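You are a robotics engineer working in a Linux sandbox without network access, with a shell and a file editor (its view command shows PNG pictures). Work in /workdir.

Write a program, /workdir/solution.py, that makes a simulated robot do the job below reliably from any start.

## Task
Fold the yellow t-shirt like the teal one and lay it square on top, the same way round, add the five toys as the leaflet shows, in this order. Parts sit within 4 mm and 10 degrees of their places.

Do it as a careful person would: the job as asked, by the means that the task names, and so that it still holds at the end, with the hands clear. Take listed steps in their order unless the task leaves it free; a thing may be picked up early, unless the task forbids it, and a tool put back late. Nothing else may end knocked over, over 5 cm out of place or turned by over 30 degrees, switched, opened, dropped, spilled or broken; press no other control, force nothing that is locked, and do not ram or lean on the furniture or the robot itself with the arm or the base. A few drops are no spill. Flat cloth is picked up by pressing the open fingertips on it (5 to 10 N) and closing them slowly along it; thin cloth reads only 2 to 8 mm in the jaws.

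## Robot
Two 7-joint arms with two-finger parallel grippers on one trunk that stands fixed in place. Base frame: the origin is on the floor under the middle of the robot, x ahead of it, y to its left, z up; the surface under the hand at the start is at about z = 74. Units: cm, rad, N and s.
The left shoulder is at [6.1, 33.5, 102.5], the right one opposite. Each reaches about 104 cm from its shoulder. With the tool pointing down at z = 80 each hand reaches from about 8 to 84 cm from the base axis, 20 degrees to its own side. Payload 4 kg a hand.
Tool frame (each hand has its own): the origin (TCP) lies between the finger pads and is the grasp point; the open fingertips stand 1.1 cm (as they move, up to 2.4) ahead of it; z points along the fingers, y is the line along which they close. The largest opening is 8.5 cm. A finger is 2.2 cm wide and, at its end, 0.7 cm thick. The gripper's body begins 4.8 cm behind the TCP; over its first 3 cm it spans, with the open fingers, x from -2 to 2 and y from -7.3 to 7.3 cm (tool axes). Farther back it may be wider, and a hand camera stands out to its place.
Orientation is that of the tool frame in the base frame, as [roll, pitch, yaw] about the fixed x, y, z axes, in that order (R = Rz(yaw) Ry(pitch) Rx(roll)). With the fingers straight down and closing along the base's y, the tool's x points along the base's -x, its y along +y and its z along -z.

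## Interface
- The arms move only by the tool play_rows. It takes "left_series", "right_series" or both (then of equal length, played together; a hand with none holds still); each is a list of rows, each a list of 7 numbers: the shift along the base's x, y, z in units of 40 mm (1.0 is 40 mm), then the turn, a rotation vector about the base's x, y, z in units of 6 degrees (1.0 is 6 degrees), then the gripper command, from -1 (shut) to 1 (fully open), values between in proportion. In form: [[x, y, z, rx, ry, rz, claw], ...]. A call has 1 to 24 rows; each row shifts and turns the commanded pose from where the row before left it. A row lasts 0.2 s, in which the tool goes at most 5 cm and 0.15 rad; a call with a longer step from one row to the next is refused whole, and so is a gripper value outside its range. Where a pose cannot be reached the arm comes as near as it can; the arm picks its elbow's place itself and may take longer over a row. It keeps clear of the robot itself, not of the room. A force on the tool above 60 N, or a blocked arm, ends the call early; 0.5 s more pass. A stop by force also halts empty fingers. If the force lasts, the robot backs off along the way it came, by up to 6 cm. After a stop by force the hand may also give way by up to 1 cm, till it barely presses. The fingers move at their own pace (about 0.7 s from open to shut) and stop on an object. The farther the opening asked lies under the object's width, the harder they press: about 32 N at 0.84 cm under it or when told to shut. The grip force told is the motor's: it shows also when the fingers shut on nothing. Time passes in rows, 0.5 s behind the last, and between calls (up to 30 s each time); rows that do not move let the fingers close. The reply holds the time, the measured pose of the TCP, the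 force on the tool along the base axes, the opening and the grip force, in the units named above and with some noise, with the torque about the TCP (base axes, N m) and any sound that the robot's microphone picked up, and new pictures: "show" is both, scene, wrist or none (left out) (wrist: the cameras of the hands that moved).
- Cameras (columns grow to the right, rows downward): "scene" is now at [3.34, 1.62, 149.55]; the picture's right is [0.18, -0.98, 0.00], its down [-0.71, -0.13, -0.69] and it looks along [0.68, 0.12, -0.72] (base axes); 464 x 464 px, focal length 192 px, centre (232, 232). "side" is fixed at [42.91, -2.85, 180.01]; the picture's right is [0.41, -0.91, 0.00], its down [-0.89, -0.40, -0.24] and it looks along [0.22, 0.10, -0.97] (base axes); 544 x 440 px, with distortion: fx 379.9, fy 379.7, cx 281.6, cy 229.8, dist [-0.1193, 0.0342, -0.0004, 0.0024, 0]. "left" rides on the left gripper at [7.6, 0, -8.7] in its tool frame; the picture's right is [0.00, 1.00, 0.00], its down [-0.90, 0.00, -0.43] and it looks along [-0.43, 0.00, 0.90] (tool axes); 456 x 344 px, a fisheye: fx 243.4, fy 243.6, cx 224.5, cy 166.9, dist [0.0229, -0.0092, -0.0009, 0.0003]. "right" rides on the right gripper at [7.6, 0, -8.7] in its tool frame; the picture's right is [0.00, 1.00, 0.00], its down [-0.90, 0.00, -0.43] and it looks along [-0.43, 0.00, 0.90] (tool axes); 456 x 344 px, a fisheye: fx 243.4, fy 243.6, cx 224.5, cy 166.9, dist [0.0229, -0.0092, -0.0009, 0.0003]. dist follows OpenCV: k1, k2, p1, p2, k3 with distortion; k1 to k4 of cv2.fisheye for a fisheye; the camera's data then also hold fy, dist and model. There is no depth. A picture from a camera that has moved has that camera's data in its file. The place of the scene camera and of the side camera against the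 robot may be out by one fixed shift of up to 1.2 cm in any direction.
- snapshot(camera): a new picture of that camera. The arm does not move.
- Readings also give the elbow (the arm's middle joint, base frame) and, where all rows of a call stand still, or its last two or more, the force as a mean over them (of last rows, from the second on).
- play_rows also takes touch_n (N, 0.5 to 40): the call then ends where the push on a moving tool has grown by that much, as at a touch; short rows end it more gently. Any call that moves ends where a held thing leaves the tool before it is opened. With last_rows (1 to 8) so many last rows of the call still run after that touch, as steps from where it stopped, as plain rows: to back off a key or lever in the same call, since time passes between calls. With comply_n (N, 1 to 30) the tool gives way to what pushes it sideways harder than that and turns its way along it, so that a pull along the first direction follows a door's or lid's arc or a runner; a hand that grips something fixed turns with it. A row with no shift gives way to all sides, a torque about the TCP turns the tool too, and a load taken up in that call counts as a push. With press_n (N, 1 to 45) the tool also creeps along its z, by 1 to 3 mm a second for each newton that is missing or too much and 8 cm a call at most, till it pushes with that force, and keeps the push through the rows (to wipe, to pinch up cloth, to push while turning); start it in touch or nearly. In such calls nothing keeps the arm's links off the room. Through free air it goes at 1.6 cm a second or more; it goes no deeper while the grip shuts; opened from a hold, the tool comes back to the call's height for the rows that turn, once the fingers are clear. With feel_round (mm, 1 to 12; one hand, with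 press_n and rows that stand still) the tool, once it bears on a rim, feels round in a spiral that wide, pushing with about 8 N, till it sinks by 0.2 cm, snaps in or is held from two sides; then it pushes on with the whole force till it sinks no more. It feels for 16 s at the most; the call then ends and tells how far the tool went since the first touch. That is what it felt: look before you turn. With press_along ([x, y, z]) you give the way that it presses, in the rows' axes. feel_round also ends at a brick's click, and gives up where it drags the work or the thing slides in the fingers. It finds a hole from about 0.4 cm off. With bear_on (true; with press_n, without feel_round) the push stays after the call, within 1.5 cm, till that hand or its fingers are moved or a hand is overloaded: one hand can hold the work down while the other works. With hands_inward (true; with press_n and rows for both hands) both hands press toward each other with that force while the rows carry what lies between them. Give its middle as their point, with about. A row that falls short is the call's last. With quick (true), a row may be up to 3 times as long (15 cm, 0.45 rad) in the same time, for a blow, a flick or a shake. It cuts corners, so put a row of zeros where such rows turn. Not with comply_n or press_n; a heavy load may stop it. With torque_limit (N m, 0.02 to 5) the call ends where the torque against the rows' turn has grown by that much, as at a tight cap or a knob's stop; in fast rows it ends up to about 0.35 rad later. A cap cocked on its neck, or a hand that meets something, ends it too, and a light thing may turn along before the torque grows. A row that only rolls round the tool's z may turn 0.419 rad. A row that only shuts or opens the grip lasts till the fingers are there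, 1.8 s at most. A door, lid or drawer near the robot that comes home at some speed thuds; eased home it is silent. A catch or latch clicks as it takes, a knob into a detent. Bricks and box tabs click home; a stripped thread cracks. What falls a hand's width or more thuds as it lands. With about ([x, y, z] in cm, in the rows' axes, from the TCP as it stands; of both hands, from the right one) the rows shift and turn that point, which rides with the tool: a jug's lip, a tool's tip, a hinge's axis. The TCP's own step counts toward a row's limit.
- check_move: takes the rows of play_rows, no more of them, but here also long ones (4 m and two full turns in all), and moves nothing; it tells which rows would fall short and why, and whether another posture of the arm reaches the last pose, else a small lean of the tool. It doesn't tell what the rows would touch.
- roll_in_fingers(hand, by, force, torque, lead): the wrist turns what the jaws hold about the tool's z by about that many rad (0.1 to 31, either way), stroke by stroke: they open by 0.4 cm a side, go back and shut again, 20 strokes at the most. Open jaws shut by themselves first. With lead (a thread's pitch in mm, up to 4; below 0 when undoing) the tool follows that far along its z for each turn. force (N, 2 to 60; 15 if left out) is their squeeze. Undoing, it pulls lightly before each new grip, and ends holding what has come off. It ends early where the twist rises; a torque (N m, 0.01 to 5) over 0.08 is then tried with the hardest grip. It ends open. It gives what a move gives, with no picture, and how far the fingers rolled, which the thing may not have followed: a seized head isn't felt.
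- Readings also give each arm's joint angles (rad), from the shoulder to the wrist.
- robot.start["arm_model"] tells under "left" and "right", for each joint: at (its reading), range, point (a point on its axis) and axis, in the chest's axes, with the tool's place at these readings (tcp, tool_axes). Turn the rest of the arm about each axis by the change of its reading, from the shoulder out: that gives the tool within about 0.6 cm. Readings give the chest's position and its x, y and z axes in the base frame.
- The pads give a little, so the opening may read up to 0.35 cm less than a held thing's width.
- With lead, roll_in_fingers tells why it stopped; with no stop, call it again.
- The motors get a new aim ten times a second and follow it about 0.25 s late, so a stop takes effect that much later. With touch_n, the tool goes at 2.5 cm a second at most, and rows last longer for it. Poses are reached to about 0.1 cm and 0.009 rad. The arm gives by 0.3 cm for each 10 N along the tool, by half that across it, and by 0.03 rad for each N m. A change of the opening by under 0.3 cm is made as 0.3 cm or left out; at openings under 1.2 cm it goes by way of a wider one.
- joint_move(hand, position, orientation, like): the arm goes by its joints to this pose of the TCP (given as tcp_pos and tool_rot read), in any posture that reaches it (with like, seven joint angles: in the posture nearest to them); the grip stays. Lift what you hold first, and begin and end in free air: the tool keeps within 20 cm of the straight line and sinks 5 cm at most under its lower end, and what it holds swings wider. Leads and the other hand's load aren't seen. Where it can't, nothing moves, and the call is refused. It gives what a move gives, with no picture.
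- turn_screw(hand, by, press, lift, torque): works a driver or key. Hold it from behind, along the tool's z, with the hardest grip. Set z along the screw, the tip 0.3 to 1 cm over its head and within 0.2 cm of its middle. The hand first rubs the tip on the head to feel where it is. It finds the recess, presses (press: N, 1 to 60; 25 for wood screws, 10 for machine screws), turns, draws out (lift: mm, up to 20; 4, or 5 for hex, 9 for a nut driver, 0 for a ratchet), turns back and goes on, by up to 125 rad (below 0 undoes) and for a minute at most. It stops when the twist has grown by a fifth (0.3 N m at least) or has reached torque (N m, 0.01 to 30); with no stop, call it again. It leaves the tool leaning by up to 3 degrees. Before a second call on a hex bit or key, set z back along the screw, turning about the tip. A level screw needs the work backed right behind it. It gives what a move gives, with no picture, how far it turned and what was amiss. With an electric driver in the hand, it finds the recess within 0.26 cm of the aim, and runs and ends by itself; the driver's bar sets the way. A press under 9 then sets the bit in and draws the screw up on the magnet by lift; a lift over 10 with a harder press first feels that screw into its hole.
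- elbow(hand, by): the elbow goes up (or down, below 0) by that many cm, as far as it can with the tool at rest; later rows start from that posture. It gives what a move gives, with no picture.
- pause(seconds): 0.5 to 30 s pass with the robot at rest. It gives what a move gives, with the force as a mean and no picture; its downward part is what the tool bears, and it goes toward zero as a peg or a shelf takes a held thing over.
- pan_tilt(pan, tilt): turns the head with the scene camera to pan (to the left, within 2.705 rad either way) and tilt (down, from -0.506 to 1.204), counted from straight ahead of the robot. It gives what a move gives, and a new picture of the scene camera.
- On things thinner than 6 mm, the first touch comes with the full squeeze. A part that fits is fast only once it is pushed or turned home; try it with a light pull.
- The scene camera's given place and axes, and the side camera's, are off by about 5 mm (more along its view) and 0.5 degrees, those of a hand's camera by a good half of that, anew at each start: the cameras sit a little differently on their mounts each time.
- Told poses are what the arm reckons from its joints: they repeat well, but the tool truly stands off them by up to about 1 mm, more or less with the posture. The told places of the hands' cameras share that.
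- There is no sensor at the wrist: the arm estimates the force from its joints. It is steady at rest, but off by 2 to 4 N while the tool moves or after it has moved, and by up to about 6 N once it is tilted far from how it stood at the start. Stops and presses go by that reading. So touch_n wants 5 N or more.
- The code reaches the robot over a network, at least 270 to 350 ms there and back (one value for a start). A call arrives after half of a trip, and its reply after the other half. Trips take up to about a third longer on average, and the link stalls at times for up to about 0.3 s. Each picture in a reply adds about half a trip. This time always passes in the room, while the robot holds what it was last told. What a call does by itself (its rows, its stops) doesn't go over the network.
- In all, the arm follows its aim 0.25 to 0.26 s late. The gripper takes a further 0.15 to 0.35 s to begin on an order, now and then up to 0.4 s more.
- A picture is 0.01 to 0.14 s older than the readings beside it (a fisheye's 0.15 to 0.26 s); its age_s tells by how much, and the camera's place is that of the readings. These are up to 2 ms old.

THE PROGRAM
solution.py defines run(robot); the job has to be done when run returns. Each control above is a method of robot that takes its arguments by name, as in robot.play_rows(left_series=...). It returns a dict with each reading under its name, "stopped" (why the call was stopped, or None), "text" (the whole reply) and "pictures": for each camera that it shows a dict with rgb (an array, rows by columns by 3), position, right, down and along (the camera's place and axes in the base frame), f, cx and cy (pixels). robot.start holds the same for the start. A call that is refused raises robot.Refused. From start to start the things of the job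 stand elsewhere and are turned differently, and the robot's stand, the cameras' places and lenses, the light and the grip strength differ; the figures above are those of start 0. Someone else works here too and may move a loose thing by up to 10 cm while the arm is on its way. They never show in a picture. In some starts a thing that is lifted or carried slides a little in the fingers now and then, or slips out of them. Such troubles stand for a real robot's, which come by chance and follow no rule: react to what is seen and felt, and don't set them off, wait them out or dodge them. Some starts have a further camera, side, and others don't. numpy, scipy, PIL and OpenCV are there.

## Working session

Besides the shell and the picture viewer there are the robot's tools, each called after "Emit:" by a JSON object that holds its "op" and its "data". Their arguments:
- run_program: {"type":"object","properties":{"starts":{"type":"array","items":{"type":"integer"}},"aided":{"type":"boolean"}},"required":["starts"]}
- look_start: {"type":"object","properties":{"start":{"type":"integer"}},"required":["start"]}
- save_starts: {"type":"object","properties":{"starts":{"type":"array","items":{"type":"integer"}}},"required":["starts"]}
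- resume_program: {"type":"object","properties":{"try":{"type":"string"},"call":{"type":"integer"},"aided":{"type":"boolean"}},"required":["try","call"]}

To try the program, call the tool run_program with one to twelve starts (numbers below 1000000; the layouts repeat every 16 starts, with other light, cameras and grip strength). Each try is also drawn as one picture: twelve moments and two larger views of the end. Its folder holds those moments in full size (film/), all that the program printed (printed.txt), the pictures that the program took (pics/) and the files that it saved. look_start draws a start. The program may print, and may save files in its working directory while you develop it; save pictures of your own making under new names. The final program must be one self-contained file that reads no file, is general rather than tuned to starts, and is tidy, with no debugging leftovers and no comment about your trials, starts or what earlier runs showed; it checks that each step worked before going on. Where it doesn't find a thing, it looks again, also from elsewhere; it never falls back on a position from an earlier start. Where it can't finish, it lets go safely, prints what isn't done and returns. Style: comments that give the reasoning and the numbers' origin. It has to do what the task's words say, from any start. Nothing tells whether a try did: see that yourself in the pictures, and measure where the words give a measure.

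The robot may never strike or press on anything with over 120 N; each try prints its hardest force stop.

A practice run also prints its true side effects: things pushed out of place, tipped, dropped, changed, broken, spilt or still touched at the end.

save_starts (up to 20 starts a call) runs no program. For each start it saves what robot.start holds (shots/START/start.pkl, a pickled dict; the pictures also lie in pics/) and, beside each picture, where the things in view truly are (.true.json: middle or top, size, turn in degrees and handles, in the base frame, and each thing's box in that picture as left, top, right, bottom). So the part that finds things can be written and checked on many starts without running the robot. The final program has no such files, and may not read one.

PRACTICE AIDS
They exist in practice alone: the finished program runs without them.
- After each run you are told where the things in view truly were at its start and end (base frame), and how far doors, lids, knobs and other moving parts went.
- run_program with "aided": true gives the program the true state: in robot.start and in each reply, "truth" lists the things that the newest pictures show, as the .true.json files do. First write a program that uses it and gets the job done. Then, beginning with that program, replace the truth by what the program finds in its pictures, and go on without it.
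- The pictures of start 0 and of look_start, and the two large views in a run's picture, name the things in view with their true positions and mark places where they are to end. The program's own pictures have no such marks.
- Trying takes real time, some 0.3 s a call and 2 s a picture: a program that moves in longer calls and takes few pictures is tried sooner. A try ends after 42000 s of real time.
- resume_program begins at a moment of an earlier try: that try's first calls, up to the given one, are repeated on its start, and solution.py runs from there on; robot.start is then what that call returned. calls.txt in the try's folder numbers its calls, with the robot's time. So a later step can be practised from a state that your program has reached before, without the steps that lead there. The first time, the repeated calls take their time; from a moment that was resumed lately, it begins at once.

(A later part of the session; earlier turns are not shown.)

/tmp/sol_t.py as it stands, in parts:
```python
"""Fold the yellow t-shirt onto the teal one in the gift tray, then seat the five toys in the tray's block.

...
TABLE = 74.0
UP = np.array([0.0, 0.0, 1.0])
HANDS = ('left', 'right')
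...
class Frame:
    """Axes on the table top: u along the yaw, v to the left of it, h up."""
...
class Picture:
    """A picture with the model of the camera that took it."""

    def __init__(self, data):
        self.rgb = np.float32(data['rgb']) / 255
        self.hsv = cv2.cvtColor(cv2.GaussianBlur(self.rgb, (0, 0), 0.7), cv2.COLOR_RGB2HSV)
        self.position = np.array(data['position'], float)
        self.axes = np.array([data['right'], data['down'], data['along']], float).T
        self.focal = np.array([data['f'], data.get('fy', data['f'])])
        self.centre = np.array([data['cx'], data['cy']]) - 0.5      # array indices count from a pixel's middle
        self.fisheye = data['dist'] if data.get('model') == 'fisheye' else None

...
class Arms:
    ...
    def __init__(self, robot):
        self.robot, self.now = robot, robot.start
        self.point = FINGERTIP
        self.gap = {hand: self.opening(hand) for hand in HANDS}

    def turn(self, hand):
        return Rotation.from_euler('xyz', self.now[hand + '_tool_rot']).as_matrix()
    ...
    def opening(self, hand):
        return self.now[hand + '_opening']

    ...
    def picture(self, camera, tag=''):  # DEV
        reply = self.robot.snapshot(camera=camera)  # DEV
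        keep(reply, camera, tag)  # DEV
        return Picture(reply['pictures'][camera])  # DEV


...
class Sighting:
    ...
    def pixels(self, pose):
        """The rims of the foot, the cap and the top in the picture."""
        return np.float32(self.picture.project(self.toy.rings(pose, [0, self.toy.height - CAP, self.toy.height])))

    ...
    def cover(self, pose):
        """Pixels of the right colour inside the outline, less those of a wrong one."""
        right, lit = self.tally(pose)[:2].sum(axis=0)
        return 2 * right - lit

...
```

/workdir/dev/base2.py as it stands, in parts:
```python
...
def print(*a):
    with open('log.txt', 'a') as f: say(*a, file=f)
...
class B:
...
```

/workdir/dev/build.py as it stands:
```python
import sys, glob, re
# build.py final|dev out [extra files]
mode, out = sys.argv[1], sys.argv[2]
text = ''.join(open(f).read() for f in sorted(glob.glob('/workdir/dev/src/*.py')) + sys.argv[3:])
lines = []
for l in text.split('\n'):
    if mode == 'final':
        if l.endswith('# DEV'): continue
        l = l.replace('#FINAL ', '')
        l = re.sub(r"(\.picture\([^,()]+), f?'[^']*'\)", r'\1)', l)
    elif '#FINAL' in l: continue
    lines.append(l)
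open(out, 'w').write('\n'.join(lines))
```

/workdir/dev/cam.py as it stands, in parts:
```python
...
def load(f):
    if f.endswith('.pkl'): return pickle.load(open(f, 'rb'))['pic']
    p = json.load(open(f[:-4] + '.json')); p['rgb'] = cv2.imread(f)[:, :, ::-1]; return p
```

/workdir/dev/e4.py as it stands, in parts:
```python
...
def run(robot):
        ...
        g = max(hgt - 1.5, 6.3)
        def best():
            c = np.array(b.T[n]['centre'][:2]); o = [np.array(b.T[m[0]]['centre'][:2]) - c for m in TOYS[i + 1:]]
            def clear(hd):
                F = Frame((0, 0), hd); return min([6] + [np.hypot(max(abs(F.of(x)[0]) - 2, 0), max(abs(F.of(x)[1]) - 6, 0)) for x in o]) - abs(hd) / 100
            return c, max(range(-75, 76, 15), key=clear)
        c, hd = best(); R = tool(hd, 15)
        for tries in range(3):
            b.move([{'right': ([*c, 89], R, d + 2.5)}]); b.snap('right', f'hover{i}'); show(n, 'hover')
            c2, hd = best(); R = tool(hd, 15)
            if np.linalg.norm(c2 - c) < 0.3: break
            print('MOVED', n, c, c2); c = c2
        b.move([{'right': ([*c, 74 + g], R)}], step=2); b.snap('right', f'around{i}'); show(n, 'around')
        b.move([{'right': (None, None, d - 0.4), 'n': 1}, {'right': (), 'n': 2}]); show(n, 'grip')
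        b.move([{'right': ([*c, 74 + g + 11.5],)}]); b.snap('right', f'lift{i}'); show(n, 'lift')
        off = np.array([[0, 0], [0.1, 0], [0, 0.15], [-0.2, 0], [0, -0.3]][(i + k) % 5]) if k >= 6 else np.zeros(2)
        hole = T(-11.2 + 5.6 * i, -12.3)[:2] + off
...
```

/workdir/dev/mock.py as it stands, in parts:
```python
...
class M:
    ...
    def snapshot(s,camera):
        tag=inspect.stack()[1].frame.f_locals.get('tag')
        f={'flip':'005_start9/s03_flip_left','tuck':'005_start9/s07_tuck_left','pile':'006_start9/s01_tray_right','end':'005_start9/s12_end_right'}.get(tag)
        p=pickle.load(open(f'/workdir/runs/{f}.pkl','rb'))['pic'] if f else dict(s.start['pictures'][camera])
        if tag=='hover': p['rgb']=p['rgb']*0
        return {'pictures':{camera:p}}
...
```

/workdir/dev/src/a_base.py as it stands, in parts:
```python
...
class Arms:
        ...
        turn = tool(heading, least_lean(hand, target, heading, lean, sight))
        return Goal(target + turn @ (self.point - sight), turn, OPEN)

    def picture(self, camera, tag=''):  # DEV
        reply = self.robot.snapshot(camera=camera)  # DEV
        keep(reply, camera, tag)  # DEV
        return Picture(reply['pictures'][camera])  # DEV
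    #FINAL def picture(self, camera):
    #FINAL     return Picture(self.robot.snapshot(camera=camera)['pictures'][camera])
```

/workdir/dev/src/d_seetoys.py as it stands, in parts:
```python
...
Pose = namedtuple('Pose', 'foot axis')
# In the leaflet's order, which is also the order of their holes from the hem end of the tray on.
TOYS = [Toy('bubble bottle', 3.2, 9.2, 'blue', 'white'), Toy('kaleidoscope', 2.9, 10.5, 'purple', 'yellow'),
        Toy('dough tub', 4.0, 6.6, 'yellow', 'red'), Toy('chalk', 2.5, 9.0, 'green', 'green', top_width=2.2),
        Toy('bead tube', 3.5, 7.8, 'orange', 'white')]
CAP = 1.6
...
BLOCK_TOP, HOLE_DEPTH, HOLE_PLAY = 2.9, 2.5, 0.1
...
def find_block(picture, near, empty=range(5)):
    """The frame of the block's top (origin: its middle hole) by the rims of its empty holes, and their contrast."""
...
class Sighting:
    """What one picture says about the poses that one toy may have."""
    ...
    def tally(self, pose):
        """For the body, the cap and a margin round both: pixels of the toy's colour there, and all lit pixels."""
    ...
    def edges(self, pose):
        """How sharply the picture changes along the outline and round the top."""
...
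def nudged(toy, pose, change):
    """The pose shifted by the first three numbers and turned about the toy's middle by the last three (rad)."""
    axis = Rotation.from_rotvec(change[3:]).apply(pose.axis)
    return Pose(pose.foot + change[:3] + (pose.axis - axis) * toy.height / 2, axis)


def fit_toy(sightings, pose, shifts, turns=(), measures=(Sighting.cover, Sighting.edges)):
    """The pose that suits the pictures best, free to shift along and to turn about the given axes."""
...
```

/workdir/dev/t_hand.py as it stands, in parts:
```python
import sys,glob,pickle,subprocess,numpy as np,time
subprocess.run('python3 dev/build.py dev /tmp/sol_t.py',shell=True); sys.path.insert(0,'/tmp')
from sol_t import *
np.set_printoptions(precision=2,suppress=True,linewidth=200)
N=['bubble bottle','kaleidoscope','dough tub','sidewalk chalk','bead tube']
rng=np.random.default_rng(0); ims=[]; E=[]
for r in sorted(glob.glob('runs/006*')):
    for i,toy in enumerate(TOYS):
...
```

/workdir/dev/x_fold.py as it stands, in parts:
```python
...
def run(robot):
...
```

View /workdir/view/a.png

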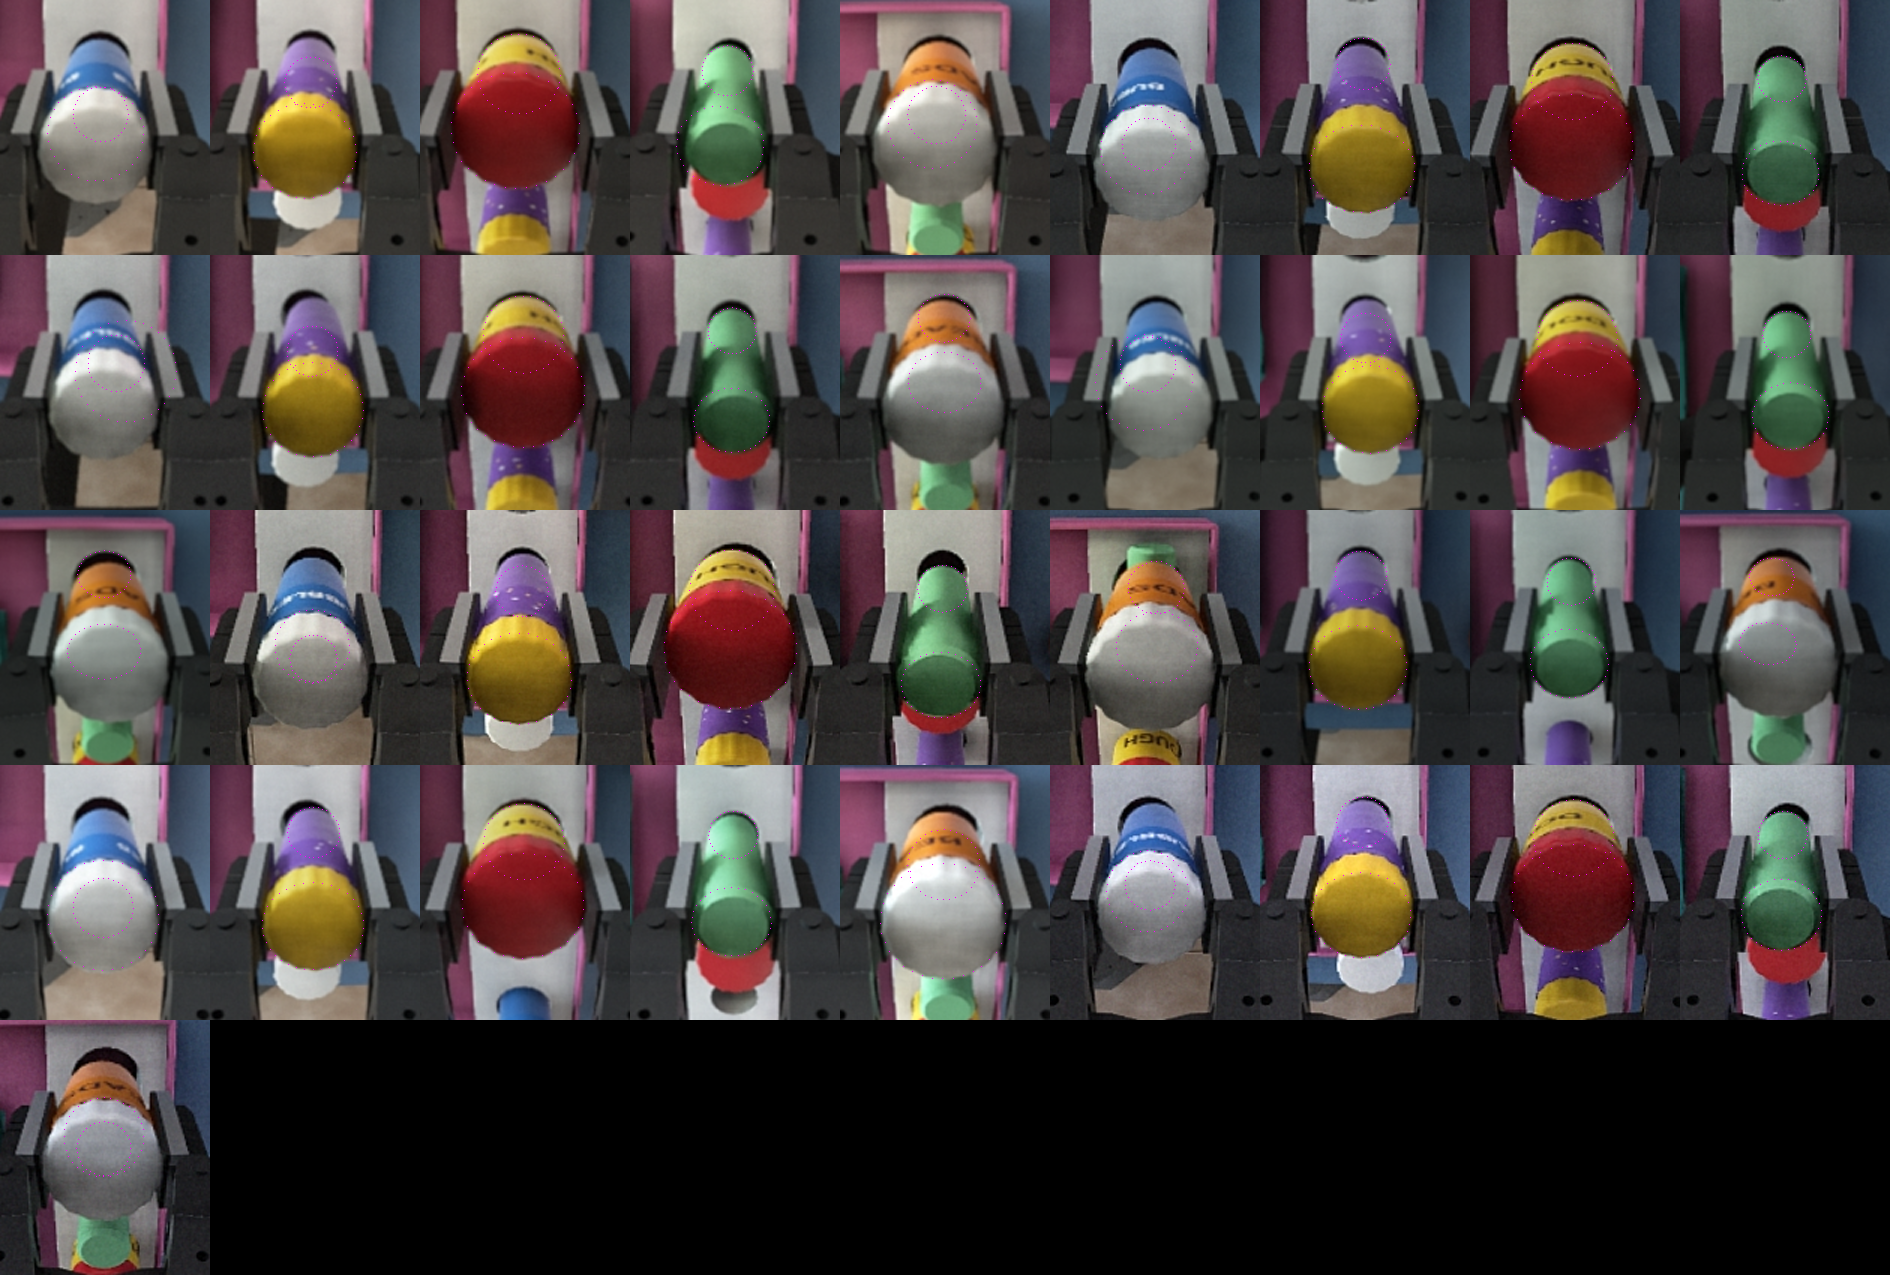

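```bash
cd /workdir
python3 - <<'E'
import re
s=open('dev/src/a_base.py').read()
s=s.replace('''    """A picture with the model of the camera that took it."""

    def __init__(self, data):''','''    """A picture with the model of the camera that took it; error is how far off its told place is, in its own axes."""

    def __init__(self, data, error=(0, 0, 0)):''')
s=s.replace('''        self.position = np.array(data['position'], float)
        self.axes = np.array([data['right'], data['down'], data['along']], float).T
''','''        self.axes = np.array([data['right'], data['down'], data['along']], float).T
        self.position = np.array(data['position'], float) - self.axes @ error
''')
s=s.replace('''        self.gap = {hand: self.opening(hand) for hand in HANDS}
''','''        self.gap = {hand: self.opening(hand) for hand in HANDS}
        self.camera_error = {camera: np.zeros(3) for camera in ('scene', *HANDS)}
''')
s=s.replace("return Picture(reply['pictures'][camera])  # DEV","return Picture(reply['pictures'][camera], self.camera_error[camera])  # DEV")
s=s.replace("return Picture(self.robot.snapshot(camera=camera)['pictures'][camera])","return Picture(self.robot.snapshot(camera=camera)['pictures'][camera], self.camera_error[camera])")
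open('dev/src/a_base.py','w').write(s)
E
cat >> dev/src/d_seetoys.py <<'E'


def camera_error(pictures, blocks):
    """A hand camera's error of place turns with the hand while the block stays, so views from three sides part the two."""
    unknowns = np.vstack([np.hstack([picture.axes, np.eye(3)[:, :2]]) for picture in pictures])
    seen = np.concatenate([block.origin - (TABLE + BLOCK_TOP) * UP for block in blocks])
    return np.linalg.lstsq(unknowns, seen, rcond=None)[0][:3]
E
cat > dev/t_cal.py <<'E'
import sys,glob,pickle,subprocess,numpy as np,time
subprocess.run('python3 dev/build.py dev /tmp/sol_t.py',shell=True); sys.path.insert(0,'/tmp')
from sol_t import *
np.set_printoptions(precision=2,suppress=True,linewidth=200)
N=['bubble bottle','kaleidoscope','dough tub','sidewalk chalk','bead tube']
rng=np.random.default_rng(0); ims=[]; E=[]; CAL={}
L=lambda r,t: pickle.load(open(glob.glob(f'{r}/*{t}_right*')[0],'rb'))
for r in sorted(glob.glob('runs/006*')):
    ds=[L(r,'holes'+k) for k in 'ABC']; tray=[t for t in ds[0]['truth'] if t['name']=='gift tray'][0]['centre']; B=Frame((tray[0],tray[1]-12.2))
    ps=[Picture(d['pic']) for d in ds]; bs=[find_block(p,Frame(B(1,-1),2))[0] for p in ps]; e=camera_error(ps,bs); CAL[r]=e
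    print(r,e,[(b.origin-p.axes@e-B(0,0,2.9)).round(2).tolist() for p,b in zip(ps,bs)])
    for i,toy in enumerate(TOYS):
        d=L(r,f'hover{i}'); t=[t for t in d['truth'] if t['name']==N[i]][0]; true=Pose(np.array([*t['centre'][:2],74]),UP)
        s=Sighting(toy,Picture(d['pic'],e)); st=nudged(toy,true,np.r_[rng.normal(0,.4,2),0,0,0,0])
        a=fit_toy([s],st,np.eye(3)[:2],(),(Sighting.cover,)); c=fit_toy([s],st,np.eye(3)[:2]); T=s.tally(c)
        print('   ',i,(a.foot-true.foot)[:2],(c.foot-true.foot)[:2],T[:,0]/T[:,1],T[:,1],round(s.edges(c),2))
        E.append([*(a.foot-true.foot)[:2],*(c.foot-true.foot)[:2]])
print(np.mean(E,0),np.std(E,0)); pickle.dump(CAL,open('/tmp/cal.pkl','wb'))
E
python3 dev/t_cal.py
```

```text
runs/006_start0 [-0.24 -0.29 -0.19] [[0.18, 0.07, 0.0], [0.15, 0.05, -0.0], [0.15, 0.07, 0.01]]
    0 [0.2  0.03] [0.19 0.03] [0.01 0.91 0.  ] [ 388.56 1911.39  941.16] 0.62
    1 [0.11 0.12] [0.18 0.05] [0.72 0.89 0.  ] [ 503.7  1860.21  971.86] 0.55
    2 [ 0.14 -0.01] [ 0.27 -0.01] [0.66 0.81 0.  ] [ 210.73 2162.17  959.55] 0.5
    3 [0.17 0.11] [0.2  0.12] [0.96 1.   0.07] [388.82 962.29 744.75] 0.57
    4 [0.14 0.19] [0.28 0.18] [0.51 0.91 0.  ] [ 272.06 1888.    922.11] 0.69
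runs/006_start1 [-0.13  0.21 -0.55] [[0.15, -0.1, 0.02], [0.16, -0.1, -0.02], [0.16, -0.1, -0.0]]
    0 [ 0.18 -0.03] [ 0.28 -0.03] [0.39 0.88 0.  ] [ 450.48 1964.96  944.46] 0.64
    1 [ 0.16 -0.04] [ 0.3  -0.06] [0.82 0.88 0.  ] [ 579.61 1942.49 1013.43] 0.54
    2 [ 0.13 -0.06] [ 0.27 -0.08] [0.71 0.83 0.  ] [ 260.12 2235.71  982.37] 0.5
    3 [ 0.27 -0.05] [ 0.26 -0.04] [0.81 0.96 0.  ] [ 442.22 1019.11  773.61] 0.44
    4 [ 0.08 -0.12] [ 0.25 -0.12] [0.47 0.88 0.  ] [ 331.04 1977.09  951.64] 0.6
runs/006_start13 [-0.1  -0.07  0.1 ] [[-0.15, -0.01, 0.0], [-0.17, -0.04, 0.02], [-0.17, -0.02, -0.02]]
    0 [-0.15  0.01] [-0.09  0.  ] [0.02 0.93 0.  ] [ 405.64 1830.59  944.22] 0.54
    1 [-0.22  0.09] [-0.13  0.04] [0.86 0.87 0.  ] [ 541.64 1772.44  969.75] 0.52
    2 [-0.18 -0.04] [-0.11  0.05] [0.81 0.81 0.  ] [ 247.99 2099.97  953.85] 0.48
    3 [-0.14  0.01] [-0.13  0.03] [0.89 0.99 0.02] [401.02 945.71 744.29] 0.44
    4 [-0.17  0.11] [-0.07  0.09] [0.5  0.92 0.  ] [ 304.27 1854.81  921.15] 0.67
runs/006_start20 [0.14 0.26 0.56] [[0.16, -0.08, -0.01], [0.13, -0.05, -0.01], [0.14, -0.04, 0.02]]
    0 [0.29 0.04] [0.27 0.02] [0.28 0.87 0.  ] [ 437.77 1766.63  938.69] 0.56
    1 [0.17 0.05] [ 0.28 -0.01] [0.75 0.91 0.  ] [ 541.14 1699.8   796.58] 0.53
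    2 [0.08 0.04] [0.24 0.04] [0.71 0.81 0.  ] [ 245.49 2012.54  934.3 ] 0.49
    3 [0.19 0.04] [0.2  0.05] [0.89 0.98 0.03] [423.65 905.42 739.98] 0.46
    4 [0.08 0.05] [0.25 0.05] [0.62 0.89 0.  ] [ 328.74 1773.42  889.4 ] 0.63
runs/006_start26 [-0.12  0.11 -0.55] [[0.16, -0.0, 0.01], [0.15, -0.02, -0.03], [0.14, -0.02, 0.02]]
    0 [0.17 0.09] [0.25 0.12] [0.14 0.91 0.  ] [ 466.22 1988.44  987.26] 0.66
    1 [0.07 0.02] [ 0.15 -0.06] [0.85 0.88 0.  ] [ 577.26 1951.61 1009.61] 0.59
    2 [0.11 0.07] [0.22 0.07] [0.73 0.85 0.  ] [ 252.96 2246.52  983.34] 0.54
    3 [0.19 0.12] [0.19 0.11] [0.92 0.99 0.03] [ 449.13 1025.75  763.72] 0.56
    4 [0.06 0.1 ] [0.23 0.07] [0.61 0.88 0.  ] [ 337.61 1982.51  920.11] 0.76
runs/006_start3 [-0.36  0.01  0.32] [[0.15, -0.17, 0.04], [0.11, -0.23, -0.0], [0.09, -0.2, -0.04]]
    0 [-0.04 -0.23] [-0.02 -0.26] [0.45 0.87 0.  ] [ 418.82 1809.11  943.62] 0.57
    1 [ 0.03 -0.26] [ 0.13 -0.32] [0.82 0.9  0.02] [ 529.85 1741.87  751.44] 0.55
    2 [-0.04 -0.14] [ 0.09 -0.25] [0.66 0.83 0.  ] [ 245.1  2064.09  946.73] 0.48
    3 [ 0.16 -0.25] [ 0.16 -0.25] [0.9  0.97 0.02] [397.42 930.28 649.39] 0.52
    4 [ 0.06 -0.27] [ 0.18 -0.28] [0.57 0.9  0.  ] [ 312.72 1824.65  895.69] 0.65
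runs/006_start8 [-0.07 -0.02 -0.11] [[-0.03, 0.07, -0.01], [-0.05, 0.03, 0.0], [-0.07, 0.05, 0.01]]
    0 [-0.02  0.07] [0.01 0.08] [0.17 0.92 0.  ] [ 417.4  1864.16  957.1 ] 0.65
    1 [-0.08  0.07] [-0.06  0.21] [0.77 0.88 0.  ] [ 547.26 1862.49  987.54] 0.57
    2 [-0.06  0.17] [0.06 0.14] [0.68 0.83 0.  ] [ 228.76 2145.89  960.93] 0.53
    3 [0.01 0.12] [0.   0.16] [0.85 0.95 0.02] [409.81 970.27 675.77] 0.55
    4 [-0.05  0.13] [0.04 0.12] [0.66 0.92 0.01] [ 297.91 1884.4   831.04] 0.72
runs/006_start9 [-0.03 -0.28  0.05] [[0.21, -0.08, -0.01], [0.21, -0.13, 0.01], [0.19, -0.12, 0.01]]
    0 [0.17 0.06] [0.25 0.01] [0.27 0.87 0.  ] [ 399.87 1855.04  937.97] 0.68
    1 [0.18 0.03] [ 0.3  -0.06] [0.77 0.86 0.  ] [ 491.71 1805.74  963.67] 0.56
    2 [0.13 0.02] [0.25 0.07] [0.66 0.84 0.  ] [ 210.5  2127.49  951.03] 0.5
    3 [ 0.3  -0.01] [0.24 0.  ] [0.75 0.92 0.  ] [388.61 951.09 740.86] 0.55
    4 [0.12 0.01] [ 0.25 -0.02] [0.39 0.89 0.  ] [ 290.39 1870.06  923.04] 0.67
[0.07 0.01 0.15 0.  ] [0.13 0.11 0.13 0.12]
```

```bash
cd /workdir; cat > dev/t_col.py <<'E'
import sys,glob,pickle,subprocess,numpy as np,time
subprocess.run('python3 dev/build.py dev /tmp/sol_t.py',shell=True); sys.path.insert(0,'/tmp')
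import sol_t
from sol_t import *
np.set_printoptions(precision=2,suppress=True,linewidth=200)
N=['bubble bottle','kaleidoscope','dough tub','sidewalk chalk','bead tube']; CAL=pickle.load(open('/tmp/cal.pkl','rb'))
L=lambda r,t: pickle.load(open(glob.glob(f'{r}/*{t}_right*')[0],'rb'))
caps={i:[] for i in range(5)}
for r in sorted(glob.glob('runs/006*')):
    st={}
    for tag in ('tray','holesA','holesC','toys','hover0','hover1'):
        d=L(r,tag); p=Picture(d['pic'],CAL[r]); tb=p.hsv[(np.abs(p.hsv[...,0]-214)<20)&(p.hsv[...,1]>.25)&(p.hsv[...,2]>.2)]; st.setdefault('table',[]).append(tb[::20])
        for i,toy in enumerate(TOYS):
            t=[t for t in d['truth'] if t['name']==N[i]]
            if not t or t[0]['foot_top_z'][0]>74.1: continue
            s=Sighting(toy,p); pose=fit_toy([s],Pose(np.array([*t[0]['centre'][:2],74]),UP),np.eye(3)[:2],(),(Sighting.cover,)); R=s.pixels(pose)
            if not(20<R[...,0].mean()<430 and 20<R[...,1].mean()<190): continue
            f=lambda q: cv2.fillConvexPoly(np.zeros(p.hsv.shape[:2],np.uint8),cv2.convexHull(np.int32(q.reshape(-1,2)+.5)),1)
            w,c=f(R),f(R[1:]); b=cv2.erode(w-c*w,np.ones((3,3)))>0; c=cv2.erode(f(R[2:]),np.ones((5,5)))>0
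            st.setdefault(toy.name,[]).append(p.hsv[b]); st.setdefault(toy.name+' cap',[]).append(p.hsv[c])
            if b.sum()>300 and i!=3:
                sc=[]
                for C in np.arange(.6,2.01,.1): sol_t.CAP=C; sc.append(s.cover(pose))
                sol_t.CAP=1.6; caps[i].append(.6+.1*np.argmax(sc))
    print(r)
    for k in ('table','bubble bottle','bubble bottle cap','kaleidoscope','dough tub','chalk','bead tube'):
        if k in st: a=np.vstack(st[k]); print('   ',k.ljust(18),*[np.percentile(a[:,j],[2,10,50,90,98] if j==1 else [10,50,90]).round(0 if j==0 else 2) for j in range(3)])
print({i:np.median(v) for i,v in caps.items() if v})
E
python3 dev/t_col.py
```

```text
runs/006_start0
    table              [204. 207. 211.] [0.26 0.29 0.33 0.37 0.4 ] [0.33 0.44 0.57]
    bubble bottle      [211. 213. 216.] [0.35 0.41 0.51 0.62 0.65] [0.31 0.38 0.45]
    bubble bottle cap  [45. 48. 51.] [0.03 0.05 0.06 0.07 0.07] [0.75 0.81 0.92]
    kaleidoscope       [250. 265. 274.] [0.23 0.33 0.43 0.48 0.5 ] [0.38 0.56 0.82]
    dough tub          [43. 48. 51.] [0.55 0.64 0.78 0.81 0.82] [0.58 0.78 0.95]
    chalk              [117. 127. 136.] [0.19 0.28 0.33 0.37 0.43] [0.32 0.53 0.94]
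    bead tube          [28. 31. 34.] [0.59 0.64 0.73 0.83 0.85] [0.66 0.83 0.95]
runs/006_start1
    table              [207. 209. 212.] [0.32 0.38 0.42 0.47 0.52] [0.3  0.39 0.49]
    bubble bottle      [213. 214. 216.] [0.44 0.51 0.69 0.73 0.74] [0.39 0.45 0.64]
    bubble bottle cap  [148. 158. 168.] [0.02 0.02 0.03 0.03 0.05] [0.67 0.7  0.73]
    kaleidoscope       [253. 258. 261.] [0.4  0.44 0.49 0.54 0.58] [0.33 0.56 0.69]
    dough tub          [47. 49. 51.] [0.55 0.67 0.78 0.81 0.85] [0.37 0.51 0.7 ]
    bead tube          [27. 29. 31.] [0.52 0.7  0.82 0.85 0.86] [0.5  0.63 0.74]
runs/006_start13
    table              [206. 208. 212.] [0.3  0.34 0.37 0.39 0.44] [0.37 0.45 0.6 ]
    bubble bottle      [211. 214. 216.] [0.35 0.44 0.64 0.77 0.8 ] [0.27 0.4  0.47]
    bubble bottle cap  [53. 60. 76.] [0.03 0.04 0.05 0.06 0.07] [0.69 0.7  0.76]
    kaleidoscope       [257. 262. 266.] [0.36 0.41 0.47 0.5  0.56] [0.38 0.59 0.81]
    dough tub          [43. 46. 50.] [0.57 0.64 0.75 0.79 0.81] [0.5  0.64 0.86]
    chalk              [128. 131. 140.] [0.33 0.35 0.37 0.42 0.44] [0.34 0.54 0.77]
    bead tube          [22. 30. 34.] [0.44 0.57 0.76 0.83 0.85] [0.44 0.75 0.98]
runs/006_start20
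    table              [202. 205. 208.] [0.31 0.37 0.41 0.46 0.5 ] [0.28 0.37 0.49]
    bubble bottle      [209. 210. 211.] [0.39 0.55 0.75 0.8  0.82] [0.38 0.53 0.72]
    bubble bottle cap  [106. 114. 124.] [0.04 0.04 0.05 0.05 0.05] [0.64 0.7  0.79]
    kaleidoscope       [254. 261. 269.] [0.38 0.43 0.51 0.59 0.62] [0.22 0.32 0.64]
    dough tub          [48. 50. 53.] [0.58 0.66 0.76 0.79 0.82] [0.46 0.58 0.71]
    chalk              [126. 136. 142.] [0.36 0.38 0.4  0.45 0.74] [0.36 0.57 0.75]
    bead tube          [26. 30. 35.] [0.62 0.67 0.77 0.81 0.83] [0.42 0.67 0.86]
runs/006_start26
    table              [206. 208. 212.] [0.28 0.32 0.36 0.39 0.43] [0.3  0.41 0.54]
    bubble bottle      [210. 211. 213.] [0.32 0.46 0.7  0.77 0.8 ] [0.42 0.57 0.76]
    bubble bottle cap  [38. 47. 56.] [0.03 0.05 0.07 0.08 0.08] [0.75 0.78 0.82]
    kaleidoscope       [262. 267. 269.] [0.33 0.4  0.46 0.5  0.54] [0.4  0.66 0.8 ]
    dough tub          [40. 47. 51.] [0.46 0.56 0.74 0.82 0.85] [0.37 0.66 0.93]
    chalk              [128. 133. 139.] [0.31 0.32 0.34 0.36 0.38] [0.39 0.52 0.6 ]
    bead tube          [21. 26. 31.] [0.56 0.67 0.78 0.84 0.86] [0.37 0.59 0.82]
runs/006_start3
    table              [206. 208. 210.] [0.34 0.4  0.46 0.52 0.56] [0.28 0.38 0.5 ]
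    bubble bottle      [211. 212. 214.] [0.39 0.53 0.77 0.83 0.85] [0.34 0.49 0.7 ]
    bubble bottle cap  [158. 166. 175.] [0.03 0.03 0.04 0.05 0.06] [0.6  0.68 0.73]
    kaleidoscope       [248. 254. 261.] [0.42 0.45 0.5  0.53 0.55] [0.32 0.37 0.58]
    dough tub          [47. 49. 51.] [0.52 0.61 0.75 0.8  0.83] [0.4  0.53 0.65]
    chalk              [138. 143. 152.] [0.35 0.38 0.42 0.5  0.53] [0.14 0.36 0.8 ]
runs/006_start8
    table              [208. 210. 213.] [0.3  0.35 0.41 0.45 0.49] [0.33 0.46 0.59]
    bubble bottle      [210. 213. 215.] [0.36 0.49 0.69 0.77 0.79] [0.53 0.73 0.9 ]
    bubble bottle cap  [106. 145. 173.] [0.01 0.01 0.01 0.02 0.03] [0.79 0.83 0.89]
    kaleidoscope       [252. 258. 264.] [0.35 0.41 0.5  0.54 0.6 ] [0.31 0.43 0.67]
    dough tub          [43. 48. 53.] [0.35 0.54 0.69 0.73 0.76] [0.46 0.77 0.89]
    chalk              [133. 142. 153.] [0.23 0.29 0.35 0.41 0.46] [0.21 0.45 0.89]
    bead tube          [26. 31. 35.] [0.4  0.53 0.72 0.78 0.79] [0.58 0.78 0.94]
runs/006_start9
    table              [211. 213. 217.] [0.33 0.41 0.45 0.49 0.54] [0.32 0.42 0.53]
    bubble bottle      [215. 217. 219.] [0.47 0.53 0.67 0.71 0.73] [0.46 0.53 0.66]
    bubble bottle cap  [219. 229. 239.] [0.03 0.03 0.04 0.05 0.08] [0.76 0.78 0.81]
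    kaleidoscope       [248. 257. 260.] [0.41 0.45 0.51 0.55 0.6 ] [0.35 0.51 0.69]
    dough tub          [45. 48. 50.] [0.48 0.59 0.73 0.79 0.81] [0.39 0.53 0.7 ]
    chalk              [130. 145. 152.] [0.32 0.35 0.39 0.43 0.47] [0.3  0.47 0.69]
    bead tube          [23. 28. 39.] [0.3  0.47 0.79 0.84 0.86] [0.38 0.51 0.63]
{0: np.float64(1.45), 1: np.float64(1.5), 2: np.float64(1.4), 4: np.float64(1.6)}
```

```bash
cd /workdir; ls shots | tr '\n' ' '; python3 - <<'E'
import json,glob,numpy as np,cv2
N=['bubble bottle','kaleidoscope','dough tub','sidewalk chalk','bead tube']; C=[(255,0,0),(200,0,200),(0,0,255),(0,200,0),(0,140,255)]
ims=[]
for k in range(16):
    T={}
    for f in glob.glob(f'shots/{k}/pics/*.true.json'):
        d=json.load(open(f)); d=d if isinstance(d,list) else d.get('things',d)
        for t in d: T[t['name']]=t
    im=np.full((400,440,3),255,np.uint8); tr=np.array(T['gift tray']['centre'][:2])
    P=lambda p: (int(200-(p[1]-tr[1])*4.5-60),int(280-(p[0]-tr[0])*4.5))
    def box(t):
        a=np.radians(t['yaw']); R=np.array([[np.cos(a),-np.sin(a)],[np.sin(a),np.cos(a)]]); s=np.array(t['size'][:2])/2
        cv2.polylines(im,[np.int32([P(t['centre'][:2]+R@(s*q)) for q in ([1,1],[1,-1],[-1,-1],[-1,1])])],True,(0,0,0))
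    box(T['gift tray']); 
    if 'gift tray leaflet' in T: box(T['gift tray leaflet'])
    for i,(n,c) in enumerate(zip(N,C)):
        cv2.circle(im,P(tr+[-11.2+5.6*i,-12.2]),7,c,1)
        if n in T: cv2.circle(im,P(T[n]['centre']),7,c,-1)
    cv2.putText(im,f'{k} {tr}',(5,15),0,.5,(0,0,0)); ims.append(im)
    if k==0: print(list(T))
cv2.imwrite('view/a.png',np.vstack([np.hstack(ims[k:k+4]) for k in range(0,16,4)]))
E
```

```text
0 1 10 11 12 13 14 15 2 3 4 5 6 7 8 9 ['yellow t-shirt', 'bubble bottle', 'kaleidoscope', 'dough tub', 'sidewalk chalk', 'bead tube', 'folded teal t-shirt', 'gift tray']
```

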